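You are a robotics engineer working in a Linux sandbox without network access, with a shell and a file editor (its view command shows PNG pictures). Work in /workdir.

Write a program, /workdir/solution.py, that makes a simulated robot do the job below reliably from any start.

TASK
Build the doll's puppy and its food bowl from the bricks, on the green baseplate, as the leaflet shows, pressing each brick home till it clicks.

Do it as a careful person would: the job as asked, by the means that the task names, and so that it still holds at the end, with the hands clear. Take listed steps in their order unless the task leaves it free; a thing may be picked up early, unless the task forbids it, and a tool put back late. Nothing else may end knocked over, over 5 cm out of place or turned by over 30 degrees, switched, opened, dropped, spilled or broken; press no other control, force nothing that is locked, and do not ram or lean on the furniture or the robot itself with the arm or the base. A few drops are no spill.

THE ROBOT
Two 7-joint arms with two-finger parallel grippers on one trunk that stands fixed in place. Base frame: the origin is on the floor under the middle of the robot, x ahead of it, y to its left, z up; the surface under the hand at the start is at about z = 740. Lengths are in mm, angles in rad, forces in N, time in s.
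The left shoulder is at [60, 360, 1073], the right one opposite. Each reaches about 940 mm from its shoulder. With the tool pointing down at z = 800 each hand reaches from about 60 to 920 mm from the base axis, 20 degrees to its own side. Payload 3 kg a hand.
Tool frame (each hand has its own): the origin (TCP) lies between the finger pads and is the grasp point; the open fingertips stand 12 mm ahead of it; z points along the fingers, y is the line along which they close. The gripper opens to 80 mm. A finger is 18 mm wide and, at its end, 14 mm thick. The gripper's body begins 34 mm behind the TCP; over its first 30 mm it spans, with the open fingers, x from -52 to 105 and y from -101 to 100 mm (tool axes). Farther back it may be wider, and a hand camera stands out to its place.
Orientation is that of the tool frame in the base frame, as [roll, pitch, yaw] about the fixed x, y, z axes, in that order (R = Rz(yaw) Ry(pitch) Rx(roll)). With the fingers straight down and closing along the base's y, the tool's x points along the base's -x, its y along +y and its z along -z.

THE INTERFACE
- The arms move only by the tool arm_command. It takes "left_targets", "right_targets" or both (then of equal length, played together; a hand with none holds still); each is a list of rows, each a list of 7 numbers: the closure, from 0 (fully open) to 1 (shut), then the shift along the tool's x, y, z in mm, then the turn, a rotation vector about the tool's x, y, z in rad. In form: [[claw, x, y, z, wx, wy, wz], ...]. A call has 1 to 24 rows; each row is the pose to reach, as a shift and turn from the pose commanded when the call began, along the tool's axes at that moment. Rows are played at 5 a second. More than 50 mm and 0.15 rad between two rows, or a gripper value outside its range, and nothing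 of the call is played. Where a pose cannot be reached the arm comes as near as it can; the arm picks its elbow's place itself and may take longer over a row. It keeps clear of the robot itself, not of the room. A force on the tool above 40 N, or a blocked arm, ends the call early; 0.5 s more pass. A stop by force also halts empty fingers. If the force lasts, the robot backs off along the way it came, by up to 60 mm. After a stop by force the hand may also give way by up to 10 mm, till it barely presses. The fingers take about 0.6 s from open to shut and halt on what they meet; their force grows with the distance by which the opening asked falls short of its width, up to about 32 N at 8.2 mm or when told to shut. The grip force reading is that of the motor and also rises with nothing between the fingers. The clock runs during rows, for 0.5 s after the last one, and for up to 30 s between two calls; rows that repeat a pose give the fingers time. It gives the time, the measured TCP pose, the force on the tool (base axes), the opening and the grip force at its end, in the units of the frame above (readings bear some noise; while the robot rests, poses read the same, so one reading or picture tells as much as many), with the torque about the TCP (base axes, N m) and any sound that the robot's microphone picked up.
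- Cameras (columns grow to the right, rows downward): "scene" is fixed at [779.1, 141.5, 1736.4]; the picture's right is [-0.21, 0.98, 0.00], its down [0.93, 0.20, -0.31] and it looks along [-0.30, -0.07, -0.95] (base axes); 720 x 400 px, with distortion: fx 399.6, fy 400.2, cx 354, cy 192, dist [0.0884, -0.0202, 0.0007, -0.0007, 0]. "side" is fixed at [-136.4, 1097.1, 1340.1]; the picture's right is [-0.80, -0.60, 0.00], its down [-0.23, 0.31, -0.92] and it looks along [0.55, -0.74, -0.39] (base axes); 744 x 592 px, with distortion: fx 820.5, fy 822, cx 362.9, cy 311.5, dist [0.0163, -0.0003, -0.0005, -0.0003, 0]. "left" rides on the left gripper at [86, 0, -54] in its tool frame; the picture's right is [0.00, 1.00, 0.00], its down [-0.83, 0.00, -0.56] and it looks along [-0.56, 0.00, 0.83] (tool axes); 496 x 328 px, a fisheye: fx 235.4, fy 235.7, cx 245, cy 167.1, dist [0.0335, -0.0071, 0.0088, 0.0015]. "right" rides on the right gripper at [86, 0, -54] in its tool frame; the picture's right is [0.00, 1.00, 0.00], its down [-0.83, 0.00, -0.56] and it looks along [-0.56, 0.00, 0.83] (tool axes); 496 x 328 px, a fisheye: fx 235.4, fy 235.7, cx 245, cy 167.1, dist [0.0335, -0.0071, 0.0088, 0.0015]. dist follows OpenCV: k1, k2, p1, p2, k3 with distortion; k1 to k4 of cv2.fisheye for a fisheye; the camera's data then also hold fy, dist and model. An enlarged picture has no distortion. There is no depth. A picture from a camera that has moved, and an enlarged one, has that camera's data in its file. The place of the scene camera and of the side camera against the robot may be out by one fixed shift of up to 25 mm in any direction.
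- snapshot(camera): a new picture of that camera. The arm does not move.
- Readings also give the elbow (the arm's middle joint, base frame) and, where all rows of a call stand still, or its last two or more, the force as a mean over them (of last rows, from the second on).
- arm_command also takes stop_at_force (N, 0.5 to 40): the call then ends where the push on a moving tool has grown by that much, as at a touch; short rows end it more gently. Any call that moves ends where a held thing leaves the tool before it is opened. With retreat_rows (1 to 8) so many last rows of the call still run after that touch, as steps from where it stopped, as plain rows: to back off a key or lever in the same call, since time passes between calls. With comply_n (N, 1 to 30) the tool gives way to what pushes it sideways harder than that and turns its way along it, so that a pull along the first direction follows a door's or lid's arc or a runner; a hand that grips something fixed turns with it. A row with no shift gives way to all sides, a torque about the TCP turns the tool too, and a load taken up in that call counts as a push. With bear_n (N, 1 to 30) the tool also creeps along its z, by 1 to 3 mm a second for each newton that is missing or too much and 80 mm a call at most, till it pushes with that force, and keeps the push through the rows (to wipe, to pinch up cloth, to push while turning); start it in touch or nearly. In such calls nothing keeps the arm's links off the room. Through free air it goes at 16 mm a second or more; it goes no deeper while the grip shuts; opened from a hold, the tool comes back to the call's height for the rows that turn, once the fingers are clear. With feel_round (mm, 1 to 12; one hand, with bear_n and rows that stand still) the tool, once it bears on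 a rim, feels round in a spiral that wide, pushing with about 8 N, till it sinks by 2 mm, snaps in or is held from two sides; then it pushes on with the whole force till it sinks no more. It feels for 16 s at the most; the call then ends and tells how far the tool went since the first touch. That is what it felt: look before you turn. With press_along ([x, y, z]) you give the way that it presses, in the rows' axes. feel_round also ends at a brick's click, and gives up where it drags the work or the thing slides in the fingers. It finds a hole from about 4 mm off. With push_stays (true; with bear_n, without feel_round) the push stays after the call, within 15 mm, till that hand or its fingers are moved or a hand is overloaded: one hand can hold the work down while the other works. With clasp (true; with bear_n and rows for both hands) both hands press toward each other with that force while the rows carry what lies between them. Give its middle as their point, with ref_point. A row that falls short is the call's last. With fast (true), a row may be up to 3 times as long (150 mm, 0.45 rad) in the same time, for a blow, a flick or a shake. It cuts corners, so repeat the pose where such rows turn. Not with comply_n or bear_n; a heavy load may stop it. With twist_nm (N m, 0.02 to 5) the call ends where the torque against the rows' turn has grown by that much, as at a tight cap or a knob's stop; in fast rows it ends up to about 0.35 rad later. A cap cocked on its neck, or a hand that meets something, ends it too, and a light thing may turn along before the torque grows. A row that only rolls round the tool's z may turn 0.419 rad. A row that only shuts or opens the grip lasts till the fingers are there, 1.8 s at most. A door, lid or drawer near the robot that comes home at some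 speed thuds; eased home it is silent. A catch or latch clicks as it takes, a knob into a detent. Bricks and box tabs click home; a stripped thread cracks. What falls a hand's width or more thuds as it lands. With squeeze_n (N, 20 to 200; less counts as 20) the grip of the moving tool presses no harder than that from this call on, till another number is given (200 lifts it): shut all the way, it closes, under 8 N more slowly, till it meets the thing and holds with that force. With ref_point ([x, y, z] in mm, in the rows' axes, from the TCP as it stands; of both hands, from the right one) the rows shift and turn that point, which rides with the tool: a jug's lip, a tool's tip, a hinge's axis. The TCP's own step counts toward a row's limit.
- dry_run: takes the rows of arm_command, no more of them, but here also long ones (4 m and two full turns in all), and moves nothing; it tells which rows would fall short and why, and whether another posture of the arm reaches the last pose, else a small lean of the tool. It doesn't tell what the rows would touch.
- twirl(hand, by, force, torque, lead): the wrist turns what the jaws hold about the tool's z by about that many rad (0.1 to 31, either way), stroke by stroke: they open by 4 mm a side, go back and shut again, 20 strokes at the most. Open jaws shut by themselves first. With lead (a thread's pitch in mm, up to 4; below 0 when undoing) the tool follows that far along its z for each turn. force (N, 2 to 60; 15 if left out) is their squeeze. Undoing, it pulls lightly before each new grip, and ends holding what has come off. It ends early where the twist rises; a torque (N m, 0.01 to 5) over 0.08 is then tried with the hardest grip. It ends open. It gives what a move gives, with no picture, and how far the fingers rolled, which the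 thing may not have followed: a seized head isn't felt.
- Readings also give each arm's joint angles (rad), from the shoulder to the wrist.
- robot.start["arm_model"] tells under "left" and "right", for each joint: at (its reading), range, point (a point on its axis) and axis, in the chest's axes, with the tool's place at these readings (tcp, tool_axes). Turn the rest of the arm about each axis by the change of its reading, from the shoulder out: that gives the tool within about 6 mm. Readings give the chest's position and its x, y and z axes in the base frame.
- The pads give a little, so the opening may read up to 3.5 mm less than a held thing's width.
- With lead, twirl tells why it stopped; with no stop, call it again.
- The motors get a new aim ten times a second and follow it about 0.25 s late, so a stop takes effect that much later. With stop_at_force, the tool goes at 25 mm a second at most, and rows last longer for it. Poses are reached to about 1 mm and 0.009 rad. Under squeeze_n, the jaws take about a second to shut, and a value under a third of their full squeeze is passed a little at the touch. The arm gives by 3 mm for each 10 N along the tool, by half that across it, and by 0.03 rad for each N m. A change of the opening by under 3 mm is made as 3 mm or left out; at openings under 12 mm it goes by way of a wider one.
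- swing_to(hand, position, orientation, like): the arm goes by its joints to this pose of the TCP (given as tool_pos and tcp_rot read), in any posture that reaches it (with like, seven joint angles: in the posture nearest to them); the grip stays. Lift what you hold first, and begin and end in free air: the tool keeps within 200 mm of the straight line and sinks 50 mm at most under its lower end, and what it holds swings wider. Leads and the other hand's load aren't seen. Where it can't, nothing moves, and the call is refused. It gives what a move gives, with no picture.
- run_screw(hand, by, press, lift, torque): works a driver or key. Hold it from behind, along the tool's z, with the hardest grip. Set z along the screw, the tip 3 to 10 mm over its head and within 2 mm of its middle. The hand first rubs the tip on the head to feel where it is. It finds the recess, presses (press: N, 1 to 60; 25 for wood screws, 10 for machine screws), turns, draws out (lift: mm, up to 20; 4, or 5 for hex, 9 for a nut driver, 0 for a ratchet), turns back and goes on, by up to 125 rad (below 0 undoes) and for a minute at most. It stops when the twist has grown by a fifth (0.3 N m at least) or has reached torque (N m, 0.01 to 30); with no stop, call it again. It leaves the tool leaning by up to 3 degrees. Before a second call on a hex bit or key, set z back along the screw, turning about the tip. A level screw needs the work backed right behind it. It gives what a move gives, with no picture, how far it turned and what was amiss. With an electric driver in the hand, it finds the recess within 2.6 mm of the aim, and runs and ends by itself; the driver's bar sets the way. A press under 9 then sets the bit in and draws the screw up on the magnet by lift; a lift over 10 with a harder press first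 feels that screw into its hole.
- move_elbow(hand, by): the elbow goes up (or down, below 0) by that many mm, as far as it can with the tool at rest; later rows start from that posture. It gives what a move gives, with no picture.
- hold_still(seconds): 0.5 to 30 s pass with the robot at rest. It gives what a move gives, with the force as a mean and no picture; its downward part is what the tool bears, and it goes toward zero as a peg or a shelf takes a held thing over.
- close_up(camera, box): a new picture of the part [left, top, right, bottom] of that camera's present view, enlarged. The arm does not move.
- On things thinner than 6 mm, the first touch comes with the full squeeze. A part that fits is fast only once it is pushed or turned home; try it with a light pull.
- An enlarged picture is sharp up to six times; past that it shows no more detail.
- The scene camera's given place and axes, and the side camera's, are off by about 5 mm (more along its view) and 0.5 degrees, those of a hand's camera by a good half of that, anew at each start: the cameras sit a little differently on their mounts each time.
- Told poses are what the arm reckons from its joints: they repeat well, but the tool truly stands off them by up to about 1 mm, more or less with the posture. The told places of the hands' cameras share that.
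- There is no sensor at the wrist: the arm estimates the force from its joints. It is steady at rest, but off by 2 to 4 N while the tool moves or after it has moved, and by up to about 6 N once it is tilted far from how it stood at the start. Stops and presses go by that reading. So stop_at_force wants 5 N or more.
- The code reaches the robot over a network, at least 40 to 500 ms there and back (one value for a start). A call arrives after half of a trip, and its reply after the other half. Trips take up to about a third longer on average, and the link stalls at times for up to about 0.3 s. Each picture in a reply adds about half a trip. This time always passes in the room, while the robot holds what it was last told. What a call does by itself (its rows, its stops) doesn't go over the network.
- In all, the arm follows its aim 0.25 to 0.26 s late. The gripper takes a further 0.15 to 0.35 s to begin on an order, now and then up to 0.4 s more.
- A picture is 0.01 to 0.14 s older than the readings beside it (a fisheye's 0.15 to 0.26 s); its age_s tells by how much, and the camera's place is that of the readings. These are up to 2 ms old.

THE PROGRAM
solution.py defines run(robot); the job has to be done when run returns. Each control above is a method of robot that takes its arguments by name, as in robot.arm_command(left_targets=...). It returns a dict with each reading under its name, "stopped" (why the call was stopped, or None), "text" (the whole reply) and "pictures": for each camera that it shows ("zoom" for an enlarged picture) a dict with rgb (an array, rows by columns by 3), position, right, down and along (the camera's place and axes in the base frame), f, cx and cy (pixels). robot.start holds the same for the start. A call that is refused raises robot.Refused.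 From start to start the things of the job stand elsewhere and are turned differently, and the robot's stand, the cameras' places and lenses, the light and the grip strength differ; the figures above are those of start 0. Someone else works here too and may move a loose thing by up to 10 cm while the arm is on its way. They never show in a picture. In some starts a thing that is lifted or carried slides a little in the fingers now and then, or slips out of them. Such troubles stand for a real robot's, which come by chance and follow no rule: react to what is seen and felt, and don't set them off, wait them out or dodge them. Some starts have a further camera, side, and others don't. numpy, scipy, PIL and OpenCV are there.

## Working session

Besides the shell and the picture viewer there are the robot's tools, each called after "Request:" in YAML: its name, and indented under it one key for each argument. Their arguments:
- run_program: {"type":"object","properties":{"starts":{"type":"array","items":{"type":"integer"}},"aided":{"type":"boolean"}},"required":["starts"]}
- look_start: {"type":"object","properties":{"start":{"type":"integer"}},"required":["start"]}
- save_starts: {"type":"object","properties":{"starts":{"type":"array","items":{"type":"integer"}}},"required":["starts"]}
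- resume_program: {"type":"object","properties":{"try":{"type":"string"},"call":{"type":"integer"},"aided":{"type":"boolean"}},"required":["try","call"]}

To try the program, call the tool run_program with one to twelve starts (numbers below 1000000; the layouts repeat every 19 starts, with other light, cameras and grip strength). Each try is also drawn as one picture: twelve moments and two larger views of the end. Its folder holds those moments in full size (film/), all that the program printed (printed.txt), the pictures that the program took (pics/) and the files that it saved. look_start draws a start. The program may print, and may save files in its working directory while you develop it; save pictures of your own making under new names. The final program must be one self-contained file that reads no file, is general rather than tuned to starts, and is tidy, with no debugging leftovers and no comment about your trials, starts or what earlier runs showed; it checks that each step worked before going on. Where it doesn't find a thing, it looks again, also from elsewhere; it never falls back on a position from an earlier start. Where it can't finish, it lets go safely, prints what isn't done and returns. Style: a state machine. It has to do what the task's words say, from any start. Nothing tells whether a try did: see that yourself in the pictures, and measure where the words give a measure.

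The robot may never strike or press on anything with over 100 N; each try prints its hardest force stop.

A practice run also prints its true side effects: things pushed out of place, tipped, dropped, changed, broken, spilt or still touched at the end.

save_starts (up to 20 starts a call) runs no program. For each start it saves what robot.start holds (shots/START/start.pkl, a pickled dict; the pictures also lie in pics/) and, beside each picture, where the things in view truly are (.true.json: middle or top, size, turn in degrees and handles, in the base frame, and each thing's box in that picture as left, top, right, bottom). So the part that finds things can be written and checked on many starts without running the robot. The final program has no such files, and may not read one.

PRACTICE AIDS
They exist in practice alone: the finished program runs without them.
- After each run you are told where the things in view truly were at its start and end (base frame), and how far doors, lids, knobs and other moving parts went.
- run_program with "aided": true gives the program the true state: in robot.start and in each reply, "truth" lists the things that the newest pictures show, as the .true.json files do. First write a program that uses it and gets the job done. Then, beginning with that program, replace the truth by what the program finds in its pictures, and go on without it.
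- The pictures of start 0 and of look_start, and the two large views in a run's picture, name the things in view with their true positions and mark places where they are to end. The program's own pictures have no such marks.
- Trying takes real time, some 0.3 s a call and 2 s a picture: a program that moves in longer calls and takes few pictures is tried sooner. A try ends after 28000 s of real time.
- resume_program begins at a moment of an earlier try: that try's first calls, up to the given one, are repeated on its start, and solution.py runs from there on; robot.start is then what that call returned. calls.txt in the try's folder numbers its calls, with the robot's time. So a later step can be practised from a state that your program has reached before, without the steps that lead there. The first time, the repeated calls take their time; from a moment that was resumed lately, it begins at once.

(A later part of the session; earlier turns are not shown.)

```bash
cd /workdir; cat src/c_finding.py src/d_arm.py
```

```text
# ---------------------------------------------------------------- finding things on the table


def plan_view(views, low, high, grain=0.5):
    """Pictures taken from one place, joined into one that looks straight down on the table.

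    It spans the rectangle from low to high (x, y) at the given mm per pixel, with the
    base's y to the right and its x downward.  What no picture shows stays black.
    """
    eye = views[0].eye
    pose = np.array([[0, 1, 0, eye[0]], [1, 0, 0, eye[1]], [0, 0, -1, eye[2]], [0, 0, 0, 1.0]])
    rows, columns = ((np.asarray(high) - low) / grain).astype(int)
    plan = View(None, pose, (eye[2] - TABLE) / grain, (eye[:2] - low)[::-1] / grain)
    total, weight = np.zeros((rows, columns, 3), np.float32), np.zeros((rows, columns), np.float32)
    for view in views:
        mapping = plan.matrix @ pose[:3, :3].T @ view.pose[:3, :3] @ np.linalg.inv(view.matrix)
        inside = np.zeros(view.rgb.shape[:2], np.uint8)
        inside[2:-2, 2:-2] = view.rgb[2:-2, 2:-2].any(-1)
        share = np.minimum(cv2.distanceTransform(inside, cv2.DIST_C, 3), 20)
        share = cv2.warpPerspective(share, mapping, (columns, rows))
        shrink = 0.4 * grain * view.focal / (eye[2] - TABLE)
        source = cv2.GaussianBlur(view.rgb, (0, 0), shrink) if shrink > 0.6 else view.rgb
        total += cv2.warpPerspective(source, mapping, (columns, rows)) * share[..., None]
        weight += share
    plan.rgb = (total / np.maximum(weight, 1e-6)[..., None]).astype(np.uint8)
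    return plan


# Each colour as it looks beside wood of the first colour, with its range from shade to full light.
PALETTE = [("wood", (170, 135, 100), 0.5, 1.5), ("wood", (112, 80, 56), 0.65, 1.2),
           ("white", (176, 158, 154), 0.5, 1.6), ("orange", (178, 63, 7), 0.6, 1.45),
           ("yellow", (190, 113, 4), 0.55, 1.45), ("brown", (86, 37, 17), 0.4, 1.4),
           ("red", (125, 9, 8), 0.35, 1.6), ("pink", (195, 80, 112), 0.5, 1.4),
           ("blue", (14, 34, 105), 0.35, 1.7), ("green", (14, 70, 22), 0.4, 1.8),
           ("black", (29, 21, 23), 0.3, 1.8)]
COLOURS = [*dict.fromkeys(entry[0] for entry in PALETTE), "unseen"]
WOOD, UNSEEN = COLOURS.index("wood"), COLOURS.index("unseen")
FAMILIES = [("white",), ("orange",), ("yellow",), ("brown", "black"), ("red",), ("pink",), ("blue",)]
FAINT = 0.25
LEAFLET_HEIGHT, LEAFLET_LEAN = 310.0, np.radians(28)
LOW_CLUTTER, TALL_CLUTTER = 30.0, 70.0


def colour_table():
    """The nearest palette colour for every RGB value, in steps of four."""
    samples = [(COLOURS.index(name), np.array(rgb) * light) for name, rgb, dim, bright in PALETTE
               for light in np.geomspace(dim, bright, 14)]
    tree = cKDTree(np.log(np.array([rgb for _, rgb in samples]) + 30.0))
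    cube = np.moveaxis(np.mgrid[2:320:4, 2:320:4, 2:320:4], 0, -1)
    return np.array([index for index, _ in samples], np.uint8)[tree.query(np.log(cube + 30.0))[1]]


COLOUR_TABLE = colour_table()


def wood_colour(rgb):
    """The table's colour in a picture that shows a good deal of it."""
    pixels = cv2.blur(rgb, (5, 5))[::4, ::4].reshape(-1, 3).astype(float)
    pixels = pixels[(pixels.min(1) > 20) & (pixels.max(1) < 250)]
    tint = np.log(pixels[:, [0, 2]] / pixels[:, 1:2])
    middle = np.array([0.28, -0.33])
    for radius in (0.17, 0.13, 0.1, 0.1):
        near = np.linalg.norm(tint - middle, axis=1) < radius
        if near.sum() < 50:
            return np.array(PALETTE[0][1], float)
        middle = np.median(tint[near], axis=0)
    return np.median(pixels[near], axis=0)


def colour_labels(rgb):
    balanced = cv2.GaussianBlur(rgb, (0, 0), 1.0) * (PALETTE[0][1] / wood_colour(rgb))
    steps = np.minimum(balanced / 4, len(COLOUR_TABLE) - 1).astype(int)
    labels = cv2.medianBlur(COLOUR_TABLE[steps[..., 0], steps[..., 1], steps[..., 2]], 5)
    labels[cv2.dilate(np.uint8(~rgb.any(-1)), disc(2)) > 0] = UNSEEN
    return labels


def disc(radius):
    return cv2.getStructuringElement(cv2.MORPH_ELLIPSE, (2 * int(round(radius)) + 1,) * 2)


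def outline(view, shape, pose):
    return cv2.convexHull(np.rint(view.project(apply(pose, shape.hull))).astype(np.int32))[:, 0]


def silhouettes(view, bodies):
    mask = np.zeros(view.rgb.shape[:2], np.uint8)
    for shape, pose in bodies:
        cv2.fillConvexPoly(mask, outline(view, shape, pose), 1)
    return mask


def match_outline(plan, blob, shape):
    """The upright poses in which a shape's outline covers a blob best."""
    rows, columns = np.nonzero(blob)
    spot = plan.on_plane([columns.mean(), rows.mean()], TABLE + shape.height / 2)
    pad = int(np.linalg.norm(shape.half) * plan.scale(spot)) + 25
    gain = np.float32(blob[rows.min():rows.max() + 1, columns.min():columns.max() + 1]) - 0.5
    gain = cv2.copyMakeBorder(gain, pad, pad, pad, pad, cv2.BORDER_CONSTANT, value=-0.5)[::2, ::2]
    corner = np.array([columns.min(), rows.min()]) - pad
    poses, scores = [], []
    for yaw in np.arange(0, shape.period, np.pi / 24):
        pose = level(*spot[:2], TABLE, yaw)
        polygon = outline(plan, shape, pose)
        origin = polygon.min(0)
        stamp = np.zeros((np.ptp(polygon, axis=0) // 2 + 1)[::-1], np.float32)
        cv2.fillConvexPoly(stamp, (polygon - origin) // 2, 1.0)
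        _, score, _, at = cv2.minMaxLoc(cv2.matchTemplate(gain, stamp, cv2.TM_CCORR))
        slide = plan.on_plane([corner + 2 * np.array(at), origin], TABLE + shape.height / 2)
        poses.append(shift(*(slide[0] - slide[1])) @ pose)
        scores.append(score)
    scores = np.array(scores)
    peaks = np.flatnonzero((scores >= np.roll(scores, 1)) & (scores > np.roll(scores, -1)))
    return [poses[i] for i in sorted(peaks, key=lambda i: -scores[i])[:4] if scores[i] > 0.75 * scores.max()]


def fit_standing(view, parts, pose, reach, others=(), gripper=None):
    """The pose and the score of a body that stands on the table near a given pose."""
    spacing = max(0.7, reach / 8)
    edges = visible_edges(view, parts, pose, others, gripper)
    if len(edges) < 20:
        return pose, 0.0
    pose = search_pose(view, edges, pose, [reach, reach, 0, 0, 0, 0.1], spacing)
    edges = visible_edges(view, parts, pose, others, gripper)
    pose = refine_pose([(view, edges)], pose, pose, [3, 3, 0.5, 1e-5, 1e-5, 0.2], 1.5 * spacing)
    return pose, balanced_support(view, edges, pose)


def fit_piece(view, kind, pose, reach, others=(), gripper=None):
    pose, score = fit_standing(view, [(kind.shape, np.eye(4))], pose, reach, others, gripper)
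    return Piece(kind, levelled(pose, TABLE), score * (1 - support(view, kind.shape.absent_studs, pose)))


def find_baseplate(plan, labels, parts):
    """The pose and the score of the baseplate, with what is built on it, in a plan view."""
    scale = plan.scale([0, 0, TABLE])
    green = cv2.morphologyEx(np.uint8(labels == COLOURS.index("green")), cv2.MORPH_OPEN, disc(3 * scale))
    bridged = cv2.dilate(green, np.ones((int(45 * scale),) * 2, np.uint8))
    count, blobs = cv2.connectedComponents(bridged)
    fits = [(None, 0.0)]
    for blob in ((blobs == index) & green for index in range(1, count)):
        if 0.35 < blob.sum() / (BASEPLATE.shape.area * scale ** 2) < 1.5:
            filled = cv2.fillConvexPoly(np.zeros_like(green), cv2.convexHull(cv2.findNonZero(blob)), 1)
            for pose, flip in product(match_outline(plan, filled, BASEPLATE.shape), (0, np.pi)):
                if plan.contains(outline(plan, BASEPLATE.shape, pose), -4 * scale).all():
                    fits.append(fit_standing(plan, parts, pose @ turn(z=flip), 6.0))
    return max(fits, key=lambda fit: fit[1])


def find_pieces(plan, labels):
    """The pieces that stand on the wood in a plan view."""
    scale = plan.scale([0, 0, TABLE])
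    found = []
    for family in FAMILIES:
        kinds = [kind for kind in KINDS if kind.colour in family]
        areas = [kind.shape.area * scale ** 2 for kind in kinds]
        mask = np.uint8(np.isin(labels, [COLOURS.index(colour) for colour in family]))
        mask = cv2.morphologyEx(mask, cv2.MORPH_CLOSE, disc(1.5 * scale))
        for _ in range(3):
            mask = cv2.morphologyEx(mask, cv2.MORPH_OPEN, disc(3 * scale))
            _, blobs, stats, _ = cv2.connectedComponentsWithStats(mask)
            mask[:] = 0
            for index, (left, top, width, height, area) in enumerate(stats[1:], 1):
                if not 0.5 * min(areas) < area < 4 * max(areas):
                    continue
                margin = int(30 * scale)
                window = (slice(max(top - margin, 0), top + height + margin),
                          slice(max(left - margin, 0), left + width + margin))
                view, blob = plan.crop(*window), np.uint8(blobs[window] == index)
                pieces = explain_blob(view, labels[window], blob, kinds)
                best = max(pieces, key=lambda piece: piece.score, default=None)
                if best is not None and best.score > FAINT:
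                    found.append(best)
                    mask[window] |= blob > cv2.dilate(silhouettes(view, [best.body]), disc(2 * scale))
    return found


def explain_blob(plan, labels, blob, kinds):
    """The pieces that may account for a blob of colour, scored by edges, colour and extent."""
    scale = plan.scale([0, 0, TABLE])
    for kind in kinds:
        if blob.sum() < 0.5 * kind.shape.area * scale ** 2:
            continue
        for pose in match_outline(plan, blob, kind.shape):
            piece = fit_piece(plan, kind, pose, 3.0)
            if not plan.contains(outline(plan, *piece.body)).all():
                continue
            inside = silhouettes(plan, [piece.body])
            rim = cv2.dilate(inside, disc(5 * scale)) > cv2.dilate(inside, disc(1.5 * scale))
            if np.mean(labels[rim] == WOOD) < 0.35 or np.mean(labels[rim] == UNSEEN) > 0.1:
                continue
            own_colour = np.mean(labels[inside > 0] == COLOURS.index(kind.colour))
            piece.score *= (0.3 + 0.45 * blob[inside > 0].mean() + 0.25 * own_colour) * (1 - blob[rim].mean())
            yield piece


def columns_over(points, height):
    """Points that fill the space from the table up to a height over the given places."""
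    return np.vstack([points + [0, 0, up] for up in np.linspace(0, height, int(height / 10) + 1)])


def find_leaflets(plan, labels, behind):
    """Points on the large white boards that stand on the table beyond a given x and lean back."""
    scale = plan.scale([0, 0, TABLE])
    white = cv2.morphologyEx(np.uint8(labels == COLOURS.index("white")), cv2.MORPH_OPEN, disc(1.5 * scale))
    _, blobs, stats, _ = cv2.connectedComponentsWithStats(white)
    points, covered = [np.empty((0, 3))], np.zeros_like(white)
    for index in 1 + np.flatnonzero(stats[1:, cv2.CC_STAT_AREA] > 5000 * scale ** 2):
        hull = cv2.convexHull(cv2.findNonZero(np.uint8(blobs == index)))
        cv2.fillConvexPoly(covered, hull, 1)
        corners = plan.on_plane(cv2.approxPolyDP(hull, 3 * scale, True)[:, 0], TABLE)
        for a, b in zip(corners, np.roll(corners, 1, axis=0)):
            back = np.array([b[1] - a[1], a[0] - b[0], 0]) / np.linalg.norm(b - a)
            back *= np.sign(back @ (corners.mean(0) - a))
            front = np.rint(plan.project(np.linspace(a, b, 9) - 6 * back)).astype(int)
            on_wood = plan.contains(front).sum() > 4 and np.mean(
                [labels[row, column] == WOOD for column, row in front[plan.contains(front)]]) > 0.5
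            if back[0] > 0.8 and np.linalg.norm(b - a) > 40 and max(a[0], b[0]) > behind and on_wood:
                foot = np.linspace(a, b, int(np.linalg.norm(b - a) / 10) + 2)
                rise = back * np.sin(LEAFLET_LEAN) + [0, 0, np.cos(LEAFLET_LEAN)]
                points += [foot + rise * length for length in np.arange(0, LEAFLET_HEIGHT, 10.0)]
    return np.vstack(points), covered


def find_clutter(plan, labels, explained):
    """Points that bound whatever else stands on the table; brightly coloured things count as tall."""
    scale = plan.scale([0, 0, TABLE])
    free = cv2.dilate(explained, disc(9 * scale)) == 0
    stride = int(7 * scale)
    points = []
    for names, height, width in ((("brown", "black"), LOW_CLUTTER, 1.5),
                                 (("yellow", "pink", "red", "orange", "green", "blue"), TALL_CLUTTER, 4)):
        mask = np.uint8(np.isin(labels, [COLOURS.index(name) for name in names]) & free)
        mask = cv2.morphologyEx(mask, cv2.MORPH_OPEN, disc(width * scale))
        _, blobs, stats, _ = cv2.connectedComponentsWithStats(mask)
        mask &= stats[blobs, cv2.CC_STAT_AREA] > 100 * scale ** 2
        rims = cv2.findContours(mask, cv2.RETR_EXTERNAL, cv2.CHAIN_APPROX_NONE)[0]
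        pixels = np.vstack([np.empty((0, 2))] + [rim[::stride, 0] for rim in rims])
        points.append(columns_over(plan.on_plane(pixels, TABLE), height))
    return np.vstack(points)


# ---------------------------------------------------------------- the arms

WRIST_BEHIND, WRIST_ASIDE, ARM_LENGTH = 207.0, 88.0, 719.0
ROLL_MIDDLE, ROLL_SPAN = 0.785, 2.865
ROWS_PER_CALL, ROW_SHIFT, ROW_TURN, FINEST_TURN = 24, 42.0, 0.13, 0.0055
OUTWARD_YIELD = 0.12


class Trouble(Exception):
    """A step did not work out."""


def camera_pose(picture):
    left, _, right = np.linalg.svd(np.stack([picture["right"], picture["down"], picture["along"]], 1))
    pose = shift(*picture["position"])
    pose[:3, :3] = left @ right
    return pose


class Hand:
    """One arm with its gripper and its camera; pose is where the tool is, aim where it was sent."""

    def __init__(self, robot, side):
        self.robot, self.side = robot, side
        self.sign = 1 if side == "left" else -1
        self.shoulder = np.array([60.0, 360.0 * self.sign, 1073.0])
        self.rest = shift(380, 500 * self.sign, 1060) @ FINGERS_DOWN
        self.opening = WIDEST
        self.heard = Counter()
        self.note(robot.start)
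        self.aim = self.pose
        self.lens = robot.start["pictures"][side]
        self.mount = inverse(self.pose) @ camera_pose(self.lens)

    def note(self, reply):
        self.pose = shift(*reply[self.side + "_tool_pos"])
        self.pose[:3, :3] = Rotation.from_euler("xyz", reply[self.side + "_tcp_rot"]).as_matrix()
        self.width = reply[self.side + "_width"]
        self.push = reply[self.side + "_wrist_force"][2]
        self.listen(reply)

    def listen(self, reply):
        sounds = " ".join(line for line in reply["text"].splitlines() if line.startswith("heard"))
        self.heard.update({sound: sounds.count(sound) for sound in ("click", "pop", "thud")})

    def azimuth(self, point):
        return np.arctan2(point[1] - self.shoulder[1], point[0] - self.shoulder[0])

    def roll(self, pose):
        """How far the last joint stands from the middle of its range in a pose."""
        x, y, _ = apply(inverse(pose), self.shoulder)
        return wrap(np.arctan2(y, x) + self.sign * ROLL_MIDDLE)

    def slack(self, pose):
        """How far a pose lies inside the arm's reach, in mm."""
        x, y, z = apply(inverse(pose), self.shoulder)
        stretch = np.hypot(np.hypot(x, y) - WRIST_ASIDE, z + WRIST_BEHIND)
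        return min(ARM_LENGTH - stretch, stretch - 220, 200 * (ROLL_SPAN - 0.15 - abs(self.roll(pose))))

    def line(self, start, end, stride=ROW_SHIFT):
        """Poses on a straight line, turning the way that keeps the last joint in its range."""
        a, b = start[:3, 3], end[:3, 3]
        swing = self.azimuth(b) - self.azimuth(a)
        spin = self.roll(end) - self.roll(start)
        spin += wrap(heading(end) - heading(start) - swing - spin)
        tilt = offset(turn(z=swing + spin) @ start, end)[3:]
        count = np.linalg.norm(b - a) / stride
        count = int(max(count, (abs(spin) + 1.5 * abs(swing) + np.linalg.norm(tilt)) / ROW_TURN)) + 1
        poses = []
        for part in np.arange(1, count + 1) / count:
            point = a + part * (b - a)
            pose = turn(z=self.azimuth(point) - self.azimuth(a) + part * spin) @ start @ turn(*(part * tilt))
            pose[:3, 3] = point
            poses.append(pose)
        return poses

    def route(self, *stops, stride=ROW_SHIFT):
        """Poses through the given stops, with a short rest at each."""
        poses = []
        for start, end in zip((self.aim, *stops), stops):
            poses += self.line(start, end, stride) + [end]
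        return poses

    def play(self, poses, **options):
        for first in range(0, len(poses), ROWS_PER_CALL):
            part = poses[first:first + ROWS_PER_CALL]
            rows = [[1 - self.opening / WIDEST, *map(float, offset(self.aim, pose))] for pose in part]
            reply = self.robot.arm_command(**{self.side + "_targets": rows}, **options)
            self.note(reply)
            self.aim = self.pose if reply["stopped"] else part[-1]
            if reply["stopped"]:
                raise Trouble(f"the {self.side} hand was {reply['stopped']}")

    def move(self, *stops, stride=ROW_SHIFT, **options):
        """Goes through free air and makes sure of having got to the last stop."""
        self.play(self.route(*stops, stride=stride), **options)
        if self.misses(stops[-1]):
            self.aim = self.pose
            self.play(self.route(stops[-1]), stop_at_force=10)
        if self.misses(stops[-1]):
            self.aim = self.pose
            raise Trouble(f"the {self.side} hand fell short")
        self.aim = moved(self.aim, offset(self.aim, self.pose) / 2)

    def misses(self, pose):
        return np.linalg.norm(offset(self.pose, pose) * [1, 1, 1, 100, 100, 100]) > 5

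    def nudge(self, wanted):
        """Corrects the aim by what the pose is off; turns finer than the arm's steps are left out."""
        error = offset(self.pose, wanted)
        error[3:] *= np.abs(error[3:]) > FINEST_TURN
        self.play([moved(self.aim, error)] * 2)

    def sink(self, depth, aside=(0.0, 0.0)):
        """Lowers the aim slowly; against something, the arm's give makes this a push."""
        self.play(self.route(shift(*aside, -depth) @ self.aim, stride=2.0))

    def bear_down(self, depth):
        """Pushes harder, or eases off, making up for the way the arm yields outward under load."""
        azimuth = self.azimuth(self.pose[:3, 3])
        self.sink(depth, -OUTWARD_YIELD * depth * np.array([np.cos(azimuth), np.sin(azimuth)]))

    def touch_down(self, pose):
        """Goes slowly to a pose next to something, and is content with a touch just short of it."""
        try:
            self.move(pose, stop_at_force=10)
        except Trouble:
            if np.linalg.norm(offset(self.pose, pose)[:3]) > 2.5:
                raise

    def set_opening(self, opening):
        self.opening = float(np.clip(opening, 0, WIDEST))
        self.play([self.aim])

    @property
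    def gripper(self):
        return self.pose, self.width

    def fisheye_pixels(self, points):
        x, y, z = apply(inverse(self.pose @ self.mount), points).T
        aside = np.hypot(x, y) + 1e-9
        angle = np.arctan2(aside, z)
        bent = angle * (1 + sum(k * angle ** (2 * n) for n, k in enumerate(self.lens["dist"], 1)))
        return np.c_[self.lens["cx"] + self.lens["f"] * bent * x / aside,
                     self.lens["cy"] + self.lens["fy"] * bent * y / aside]

    def photograph(self, points, margin=0.0):
        """An enlarged picture that shows the points and a margin (mm) round them."""
        pixels = self.fisheye_pixels(points)
        distance = np.linalg.norm(np.mean(points, axis=0) - (self.pose @ self.mount)[:3, 3])
        border = margin * self.lens["f"] / distance
        size = np.array(self.lens["rgb"].shape[1::-1])
        low = np.clip(pixels.min(0) - border, 0, size - 30)
        high = np.clip(pixels.max(0) + border, low + 30, size)
        reply = self.robot.close_up(camera=self.side, box=[*map(float, low), *map(float, high)])
        self.listen(reply)
        picture = reply["pictures"]["zoom"]
        return View(picture["rgb"], self.pose @ self.mount, picture["f"], (picture["cx"], picture["cy"]))

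    def photograph_table(self, low, high):
        """A plan view of a rectangle of the table, from as many pictures as it takes to be sharp."""
        cuts = [np.linspace(a, b, int(np.ceil((b - a) / 270)) + 1) for a, b in zip(low, high)]
        views = []
        for xs, ys in product(*(list(zip(cut, cut[1:])) for cut in cuts)):
            tile = list(product(np.linspace(*xs, 3), np.linspace(*ys, 3), [TABLE]))
            views.append(self.photograph(np.array(tile), 6.0))
        return plan_view(views, low, high)

    def calibrate(self):
        """Corrects the camera's place on the hand by how it sees the finger pads."""
        sightings = []
        for opening in (WIDEST, WIDEST / 2):
            self.set_opening(opening)
            edges = pad_edges(self.width)
            sightings.append((self.photograph(apply(self.pose, edges.points), 14.0), edges))
        seen = search_pose(*sightings[-1], self.pose, [10, 10, 10, 0, 0, 0], 1.0)
        for window in (1.5, 0.6):
            seen = refine_pose(sightings, seen, self.pose, [5, 5, 5, 0.006, 0.006, 0.006], window)
        if min(support(view, edges, seen) for view, edges in sightings) < 0.45:
            return False
        self.mount = inverse(seen) @ self.pose @ self.mount
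        return True
```

```bash
cd /workdir; cat src/e_planning.py; cat src/z_dev.py
```

```text
# ---------------------------------------------------------------- what is where, and how to take it

LOOK_BACK = 38.0
RELEASE = 7.0
LEAST_ROOM = 1.2
LOWEST_TRAVEL = TABLE + 62


def clearance(tool, opening, points, load=None):
    """The room left round the gripper (and a load: shape, pose in the tool) as it comes in along its z."""
    housing = np.array([PALM] + HOUSING, float) + [-4, 4]
    blocks = [finger_blocks(opening), housing]
    if load is not None:
        hull = apply(load[1], load[0].hull)
        blocks.append([np.c_[hull.min(0), hull.max(0)]])
    blocks = np.concatenate(blocks)
    lowest = tool[2, 3] + (blocks * tool[2, :3, None]).min(2).sum(1).min()
    if lowest < TABLE + LEAST_ROOM / 2:
        return lowest - TABLE - LEAST_ROOM
    local = apply(inverse(tool), points)
    local = local[(np.abs(local[:, :2]) < 140).all(1) & (local[:, 2] < blocks[:, 2, 1].max() + 30)]
    beside = np.maximum(blocks[:, None, :2, 0] - local[:, :2], local[:, :2] - blocks[:, None, :2, 1])
    gaps = np.maximum(beside.max(2), local[:, 2] - blocks[:, 2, 1:])
    return float(gaps.min(initial=30.0))


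def room_at_seat(tool, grip, points):
    return min(clearance(tool, grip.width + spare, points) for spare in (0, RELEASE))


def drawn_back(tool, distance=LOOK_BACK):
    return tool @ shift(z=-distance)


@dataclass(eq=False)
class Grip:
    """The tool's pose in a piece's frame, the width between the fingers, and how awkward that is."""
    hold: np.ndarray
    width: float
    cost: float


def grips_on(shape, offsets, leans):
    """Grips from every side, shifted along the fingers' width and leaning about the closing line."""
    tip_height = 6.5 if shape.height > PLATE else 1.7
    for quarter, along, lean in product(range(4), offsets, np.radians(leans)):
        length, width = 2 * np.roll(shape.half, quarter)
        if width < WIDEST - 12 and abs(along) <= length / 2 - 4:
            hold = (turn(z=quarter * QUARTER) @ shift(along, 0, tip_height) @ FINGERS_DOWN
                    @ turn(y=lean) @ shift(9.4 * np.sign(lean), 0, -TIP))
            yield Grip(hold, width, abs(along) + 200 * abs(lean) + abs(width - 32) / 4)


@dataclass(eq=False)
class Job:
    """One hand takes one piece, from the given one of its like poses, to a seat or to a spot on the table."""
    hand: Hand
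    piece: Piece
    source: np.ndarray
    grip: Grip
    opening: float
    cost: float
    seat: Seat = None
    spot: np.ndarray = None


class Table:
    """What is known of the things on the table."""

    def __init__(self, hands):
        self.hands = hands
        self.base = None
        self.built, self.loose, self.tried = [], [], []
        self.leaflets = self.clutter = np.empty((0, 3))
        self.known_top = np.empty((0, 2), np.float32)

    @property
    def open_seats(self):
        return [seat for seat in PLAN if seat not in self.built]

    def parts(self, seats=None):
        """The baseplate and the pieces on it as shapes with poses in the baseplate's frame."""
        seats = self.built if seats is None else seats
        return [(BASEPLATE.shape, np.eye(4))] + [(seat.kind.shape, seat.pose) for seat in seats]

    def bodies(self, seats=None):
        return [] if self.base is None else [(shape, self.base @ at) for shape, at in self.parts(seats)]

    def obstacles(self, without=None, seats=None):
        bodies = self.bodies(seats) + [piece.body for piece in self.loose if piece is not without]
        return np.vstack([self.leaflets, self.clutter] + [apply(at, shape.surface) for shape, at in bodies])

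    def missing(self):
        """The kinds of which fewer pieces are known than the open seats call for."""
        wanted = Counter(seat.kind for seat in self.open_seats)
        return list(wanted - Counter(piece.kind for piece in self.loose)) + [BASEPLATE] * (self.base is None)

    def take_stock(self, scans):
        """Brings the baseplate's pose and the loose pieces up to date from (plan view, labels) pairs."""
        pose, score = max((find_baseplate(*scan, self.parts()) for scan in scans), key=lambda fit: fit[1])
        if score > FAINT:
            self.base = levelled(pose, TABLE)
            if not self.built:
                self.base = min(Piece(BASEPLATE, self.base).like_poses(), key=self.remoteness)
        found = []
        for plan, labels in scans:
            labels = np.where(silhouettes(plan, self.bodies()), UNSEEN, labels)
            found += find_pieces(plan, labels)
            self.loose = [piece for piece in self.loose if not plan.contains(outline(plan, *piece.body), 20).all()
                          or (labels[cv2.dilate(silhouettes(plan, [piece.body]), disc(10)) > 0] == UNSEEN).any()]
        candidates, self.loose = sorted(found, key=lambda piece: -piece.score) + self.loose, []
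        for piece in candidates:
            if all(apart(piece.pose, other.pose) > 18 for other in self.loose):
                self.loose.append(piece)

    def take_surroundings(self, scans):
        """Notes the leaflets, the clutter, and where there surely is table top."""
        bodies = self.bodies() + [piece.body for piece in self.loose]
        leaflets, clutter = [], []
        for plan, labels in scans:
            points, covered = find_leaflets(plan, labels, self.base[0, 3])
            leaflets.append(points)
            clutter.append(find_clutter(plan, labels, covered | silhouettes(plan, bodies)))
        self.leaflets, self.clutter = np.vstack(leaflets), np.vstack(clutter)
        sure = [self.base] + [piece.pose for piece in self.loose if piece.score > 1.5 * FAINT]
        self.known_top = np.vstack([self.known_top, np.float32(sure)[:, :2, 3]])

    def remoteness(self, base):
        """How far the arms have to stretch to build on a baseplate in this pose."""
        return sum(min(np.linalg.norm((base @ seat.pose)[:2, 3] - hand.shoulder[:2]) for hand in self.hands) ** 8
                   for seat in PLAN)

    def open_side(self, seat):
        """The direction (x, y in the seat's frame) away from the built pieces that stand against a seat."""
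        away = np.zeros(2)
        for other in self.built:
            corners = apply(inverse(seat.pose) @ other.pose, other.kind.shape.hull)
            low, high = corners.min(0), corners.max(0)
            gaps = np.maximum(low[:2], -high[:2]) - seat.kind.shape.half
            if high[2] > STUD_HEIGHT + 1 and gaps.max() < 1 and gaps.min() < -1:
                away[gaps.argmax()] -= np.sign(low[gaps.argmax()])
        return away

    def seat_grips(self, seat, hand, seats=None):
        """The grips with which a hand can set a piece on its seat, and what each costs there."""
        points = self.obstacles(seats=seats)
        points = points[np.linalg.norm(points[:, :2] - self.base[:2, 3], axis=1) < 260]
        options = []
        for grip in grips_on(seat.kind.shape, (0, -3.5, 3.5), (0, -10, 10, -20, 20)):
            tool = self.base @ seat.pose @ grip.hold
            slack = min(hand.slack(tool), hand.slack(raised(tool, 45)))
            cost = grip.cost + max(0, 40 - slack)
            if slack < 8 or (options and cost > min(cost for _, cost in options) + 40):
                continue
            if room_at_seat(tool, grip, points) >= LEAST_ROOM:
                options.append((grip, cost))
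        return options

    def picks(self, hand, piece, grips, points):
        """The ways in which a hand can take a piece with the given (grip, cost) pairs."""
        points = points[np.linalg.norm(points[:, :2] - piece.pose[:2, 3], axis=1) < 320]
        for source, (grip, cost) in product(piece.like_poses(), grips):
            tool = source @ grip.hold
            slack = min(hand.slack(tool), hand.slack(drawn_back(tool)))
            if slack < 4:
                continue
            for spare in (15, 11, 8):
                room = clearance(tool, grip.width + spare, points)
                if room >= spare / 4:
                    cost += max(0, 40 - slack) + 3 * (15 - spare) + 3 * max(0, 10 - room)
                    cost += np.linalg.norm(tool[:3, 3] - hand.shoulder) / 20 + 2 * abs(hand.roll(tool))
                    cost += 200 * max(0, 0.45 - piece.score) + 150 * sum(
                        apart(tool, old) < 15 and abs(wrap(heading(tool) - heading(old))) < 0.3 for old in self.tried)
                    yield Job(hand, piece, source, grip, grip.width + spare, cost)
                    break

    def free_picks(self, piece, seats=None):
        """Any way at all of taking a piece; a leaning tool is tried only where an upright one fails."""
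        points = self.obstacles(piece, seats)
        for leans in ((0,), (-12, 12, -24, 24), (30, 35, 39, 42, 45)):
            grips = [(grip, grip.cost) for grip in grips_on(piece.kind.shape, (0, -11, 11, -27, 27), leans)]
            jobs = [job for hand in self.hands for job in self.picks(hand, piece, grips, points)]
            yield from sorted(jobs, key=lambda job: job.cost)

    def direct_jobs(self, seat):
        jobs = []
        for hand in self.hands:
            grips = self.seat_grips(seat, hand)
            for piece in self.loose:
                if piece.kind is seat.kind:
                    jobs += self.picks(hand, piece, grips, self.obstacles(piece))
        for job in jobs:
            job.seat = seat
            job.cost += apart(job.source, self.base) / 30
        return sorted(jobs, key=lambda job: job.cost)

    def spots(self, piece):
        """Free places on the known part of the table top, the handiest first."""
        top = cv2.convexHull(self.known_top)
        grid = np.array(list(product(*(np.arange(a, b, 20.0) for a, b in zip(top.min(0)[0], top.max(0)[0])))))
        grid = grid[[cv2.pointPolygonTest(top, tuple(point), False) > 0 for point in grid]]
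        points = self.obstacles(piece)
        room = cKDTree(points[:, :2]).query(grid)[0] - np.linalg.norm(piece.kind.shape.half)
        cost = np.linalg.norm(grid - [480, 0], axis=1) - 4 * np.minimum(room, 40)
        return [grid[i] for i in np.argsort(cost) if room[i] > 8]

    def set_downs(self, job):
        """Poses on the table in which a job's hand can leave its piece."""
        points = self.obstacles(job.piece)
        for (x, y), yaw in product(self.spots(job.piece)[:80], np.arange(8) * np.pi / 4):
            spot = level(x, y, TABLE, yaw)
            tool = spot @ job.grip.hold
            if job.hand.slack(tool) > 30 and clearance(tool, job.opening, points) > 8:
                yield spot

    def relay(self, piece):
        """A job that sets a piece down where it can be taken to its seat from."""
        seat = next((seat for seat in self.open_seats if seat.kind is piece.kind), None)
        if seat is None:
            return None
        later = self.built + self.open_seats[:self.open_seats.index(seat)]
        grips = {hand: self.seat_grips(seat, hand, later) for hand in self.hands}
        fair = 70 + min((cost for options in grips.values() for _, cost in options), default=0)
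        points = self.obstacles(piece, later)
        for job in islice(self.free_picks(piece), 8):
            for spot in self.set_downs(job):
                if any(onward.cost < fair for hand in self.hands
                       for onward in self.picks(hand, Piece(piece.kind, spot), grips[hand], points)):
                    job.spot = spot
                    return job
        return None

    def endangered(self, job):
        """A piece that can be taken now, but no longer once this job's piece is seated."""
        for piece in self.loose:
            if piece is not job.piece and apart(piece.pose, self.base) < 260:
                if not any(self.free_picks(piece, self.built + [job.seat])) and any(self.free_picks(piece)):
                    return piece
        return None

    def next_job(self):
        """The next piece to seat, or else a move that makes that possible."""
        seat = self.open_seats[0]
        jobs = self.direct_jobs(seat)
        if jobs:
            threatened = self.endangered(jobs[0])
            return (threatened and self.relay(threatened)) or jobs[0]
        wanted = [piece for piece in self.loose if piece.kind is seat.kind]
        neighbours = [piece for piece in self.loose if piece.kind is not seat.kind
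                      and any(apart(piece.pose, other.pose) < 90 for other in wanted)]
        return next(filter(None, map(self.relay, wanted + neighbours)), None)

    def way(self, hand, target, load=None):
        """The stops of the lowest way to a pose that passes everything with room to spare."""
        points = self.obstacles()
        start, opening = hand.pose, max(hand.width, hand.opening)
        for detour, rise in product((0, 120, 240), np.arange(0, 300, 25.0)):
            ends = [raised(end, max(0, LOWEST_TRAVEL + rise - end[2, 3])) for end in (start, target)]
            if detour:
                middle = hand.line(*ends)[len(hand.line(*ends)) // 2]
                ends.insert(1, shift(x=-detour) @ middle)
            poses = [pose for a, b in zip(ends, ends[1:]) for pose in hand.line(a, b, 25.0)]
            if all(hand.slack(pose) > 0 and clearance(pose, opening, points, load) > 12 for pose in poses):
                return [stop for stop, last in zip(ends + [target], [start] + ends) if not np.allclose(stop, last)] or [target]
        raise Trouble(f"there is no clear way for the {hand.side} hand")




# ================================================================ DEV HOOKS
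import time as _t, pickle as _pk, builtins as _b, traceback as _tb
np.set_printoptions(precision=2, suppress=True, linewidth=220)
_LOG = open('log.txt', 'w'); _STOCK = open('stock.txt', 'w'); _REC = []; _S = {'calls': 0, 't': 0, 'truth': None, 'state': '', 'b': None, 'T0': _t.time()}
def log(*a):
    if _S.get('sup'): a = (*a, 'pic', *_S.pop('sup'))
    _b.print('%6.1f' % _S['t'], *a, file=_LOG, flush=True)
def print(*a):
    log('PRINT', *a)
    if 'not done' not in str(a[0]): _b.print('%.0f' % _S['t'], *[str(x)[:150] for x in a])
def _ps(p): return '[%.1f %.1f %.1f | %.1f]' % (*p[:3, 3], np.degrees(heading(p)))
def _wrap(cls, name, after):
    f = getattr(cls, name) if cls else globals()[name]
    def g(*a, **k):
        r = f(*a, **k); after(r, *a, **k); return r
    setattr(cls, name, g) if cls else globals().__setitem__(name, g)
class _Robot:
    def __init__(s, r): s.r = r; s.start = r.start; s.Refused = r.Refused
    def __getattr__(s, name):
        f = getattr(s.r, name)
        def g(**k):
            _S['calls'] += 1; r = f(**k); _S['t'] = r.get('t', _S['t'])
            if 'left_tool_pos' in r: _S['last'] = r
            if r.get('truth'): _S['truth'] = r['truth']
            ex = [l for l in r['text'].split('\n') if 'heard' in l or 'stopped' in l or 'short' in l or 'bear' in l]
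            if name == 'arm_command':
                side = 'left' if 'left_targets' in k else 'right'
                log('   cmd', side[0], len(k[side + '_targets']), {a: b for a, b in k.items() if 'targets' not in a} or '', r[side + '_tool_pos'], 'F', r[side + '_wrist_force'], 'w', r[side + '_width'], 'j', *np.round(r[side + '_joint angles'][:3], 1), *ex)
            elif ex: log('   ', name, *ex)
            return r
        return g
def _err():
    b = _S['b']; h = b.job.hand.pose; F = level(*b.target[:3, 3], heading(h) + np.pi)
    e = offset(b.target, h @ b.held); M = F[:3, :3].T @ b.target[:3, :3]
    return np.r_[M @ e[:3], M @ e[3:] * 1e3]
_wrap(Hand, 'sink', lambda r, h, d, *a: _S['b'].held is not None and _S['state'] == 'press' and log('   SUNK %.1f' % d, _err(), 'clicks', h.heard['click'], 'F', h.push, 'gap %.1f' % _S['b'].gap(), 'POP' * h.heard['pop']))
_wrap(Builder, 'align', lambda r, b: log('   ALIGNED', PLAN.index(b.job.seat), _err()))
def _photo(v, h, *a):
    b = _S['b']; n = len(_REC); v.n = n
    _REC.append(dict(n=n, state=_S['state'], jpg=cv2.imencode('.jpg', v.rgb, [1, 93])[1], pose=v.pose, f=v.focal, c=v.centre, tool=h.pose, w=h.width, side=h.side,
                     held=b.held, taken=b.taken, kind=b.job and KINDS.index(b.job.piece.kind), seat=b.job and b.job.seat and PLAN.index(b.job.seat), hold=b.job and b.job.grip.hold, target=b.target, base=b.table.base, built=[PLAN.index(s) for s in b.table.built], fits=[]))
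_wrap(Hand, 'photograph', _photo)
def _sup(r, v, e, p):
    if hasattr(v, 'n'): _REC[v.n]['fits'].append((r, v.project(apply(p, e.points)).astype(np.float16), p))
    if hasattr(v, 'n') and _S['state'] != 'fetch': _S.setdefault('sup', []).append('%d:%.2f' % (v.n, r))
_wrap(None, 'balanced_support', _sup)
_wrap(Builder, 'look_at_piece', lambda r, b, h, p: log('   seen pic', len(_REC) - 1, r[1].kind.name, '%.2f' % r[1].score, _ps(r[1].pose), 'expected', _ps(p.pose)))
_wrap(Builder, 'sight', lambda r, b, **k: log('   sight err', _err(), 'held', offset(inverse(b.job.grip.hold), b.held) * [1, 1, 1, 1e3, 1e3, 1e3], 'gap %.1f' % b.gap(), 'seat', offset(b.table.base @ b.job.seat.pose, b.target) * [1, 1, 1, 1e3, 1e3, 1e3]))
_wrap(Builder, 'fetch', lambda r, b: b.held is not None and log('   TAKEN', offset(np.eye(4), b.taken @ b.job.grip.hold) * [1, 1, 1, 1e3, 1e3, 1e3], 'z %.2f' % ((b.job.hand.pose @ b.taken)[2, 3] - TABLE)))
def _seeload(b, v, f=Builder.see_load):
    t = b.taken
    try: f(b, v)
    finally:
        if b.taken is not t: log('   SLID', offset(np.eye(4), b.taken @ inverse(t)) * [1, 1, 1, 1e3, 1e3, 1e3], 'w', b.job.hand.width)
Builder.see_load = _seeload
_wrap(Hand, 'calibrate', lambda r, h: log('   calibrated', r, h.mount[:3, 3]))
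def _stock(r, t, scans):
    log('   stock', None if t.base is None else _ps(t.base), 'missing', [k.name for k in t.missing()], len(t.loose))
    _b.print(*['%s %s %.2f' % (p.kind.name, _ps(p.pose), p.score) for p in t.loose], '', sep='\n', file=_STOCK, flush=True)
    _S.setdefault('scans', []).append([(cv2.imencode('.jpg', p.rgb, [1, 95])[1], p.pose, p.focal, p.centre) for p, l in scans])
_wrap(Table, 'take_stock', _stock)
def _job(j, t):
    if j: log('   JOB', j.hand.side, j.piece.kind.name, _ps(j.source @ j.grip.hold), 'seat', j.seat and PLAN.index(j.seat), 'spot', j.spot is not None and _ps(j.spot), 'cost %.0f grip %.0f w %.0f open %.0f slack %.0f' % (j.cost, j.grip.cost, j.grip.width, j.opening, j.hand.slack(j.source @ j.grip.hold)))
_wrap(Table, 'next_job', _job)
import io as _io, zlib as _zl, base64 as _b64
_NAMED = [*PLAN, *KINDS, BASEPLATE, *[k.shape for k in KINDS]]; _BIG = {}; _STATES = {}
class _P(_pk.Pickler):
    def persistent_id(s, o):
        if isinstance(o, type) and globals().get(o.__name__) is o and o.__module__ == __name__: return ('g', o.__name__)
        if isinstance(o, (Seat, Kind, Shape)): return ('n', [x is o for x in _NAMED].index(True))
        if isinstance(o, _Robot): return ('r', 0)
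        if isinstance(o, np.ndarray) and o.size > 3000: _BIG[id(o)] = o; return ('b', id(o))
class _U(_pk.Unpickler):
    def persistent_load(s, p): return {'g': globals(), 'n': _NAMED, 'r': [s.robot], 'b': s.big}[p[0]][p[1]]
def _state(name):
    f = getattr(Builder, name)
    def g(b):
        _S['state'] = name; _S['b'] = b; log(name.upper(), '(real %.0f call %d)' % (_t.time() - _S['T0'], _S['calls']))
        buf = _io.BytesIO(); _P(buf).dump(b); _STATES[_S['calls'], name] = buf.getvalue()
        if name == 'choose' and len(b.table.built) >= DEV.get('stop', 99) or b.troubles > DEV.get('troubles', 99) and name != 'finish': return State.FINISH
        return f(b)
    setattr(Builder, name, g)
DEV = {}
#EXPERIMENT
for _s in State:
    if _s is not State.DONE: _state(_s.name.lower())
def run(robot):
    try:
        if 'resume' in DEV:
            _S['calls'], name, blob, big = _pk.loads(_zl.decompress(_b64.b64decode(DEV['resume'])))
            u = _U(_io.BytesIO(blob)); u.robot = _Robot(robot); u.big = big; b = _S['b'] = u.load(); b.troubles = 0
            DEV.get('patch', id)(b); b.run(State[DEV.get('state', name).upper()])
        else: Builder(_Robot(robot)).run()
    except Exception:
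        log(_tb.format_exc()); _b.print(_tb.format_exc()[-900:])
    finally:
        _pk.dump(dict(rec=_REC, scans=_S.get('scans')), open('rec.pkl', 'wb'))
        _pk.dump((_STATES, _BIG), open('states.pkl', 'wb'))
        _b.print('built', len(_S['b'].table.built), 'troubles', _S['b'].troubles, 'real %.0f' % (_t.time() - _S['T0']))
```

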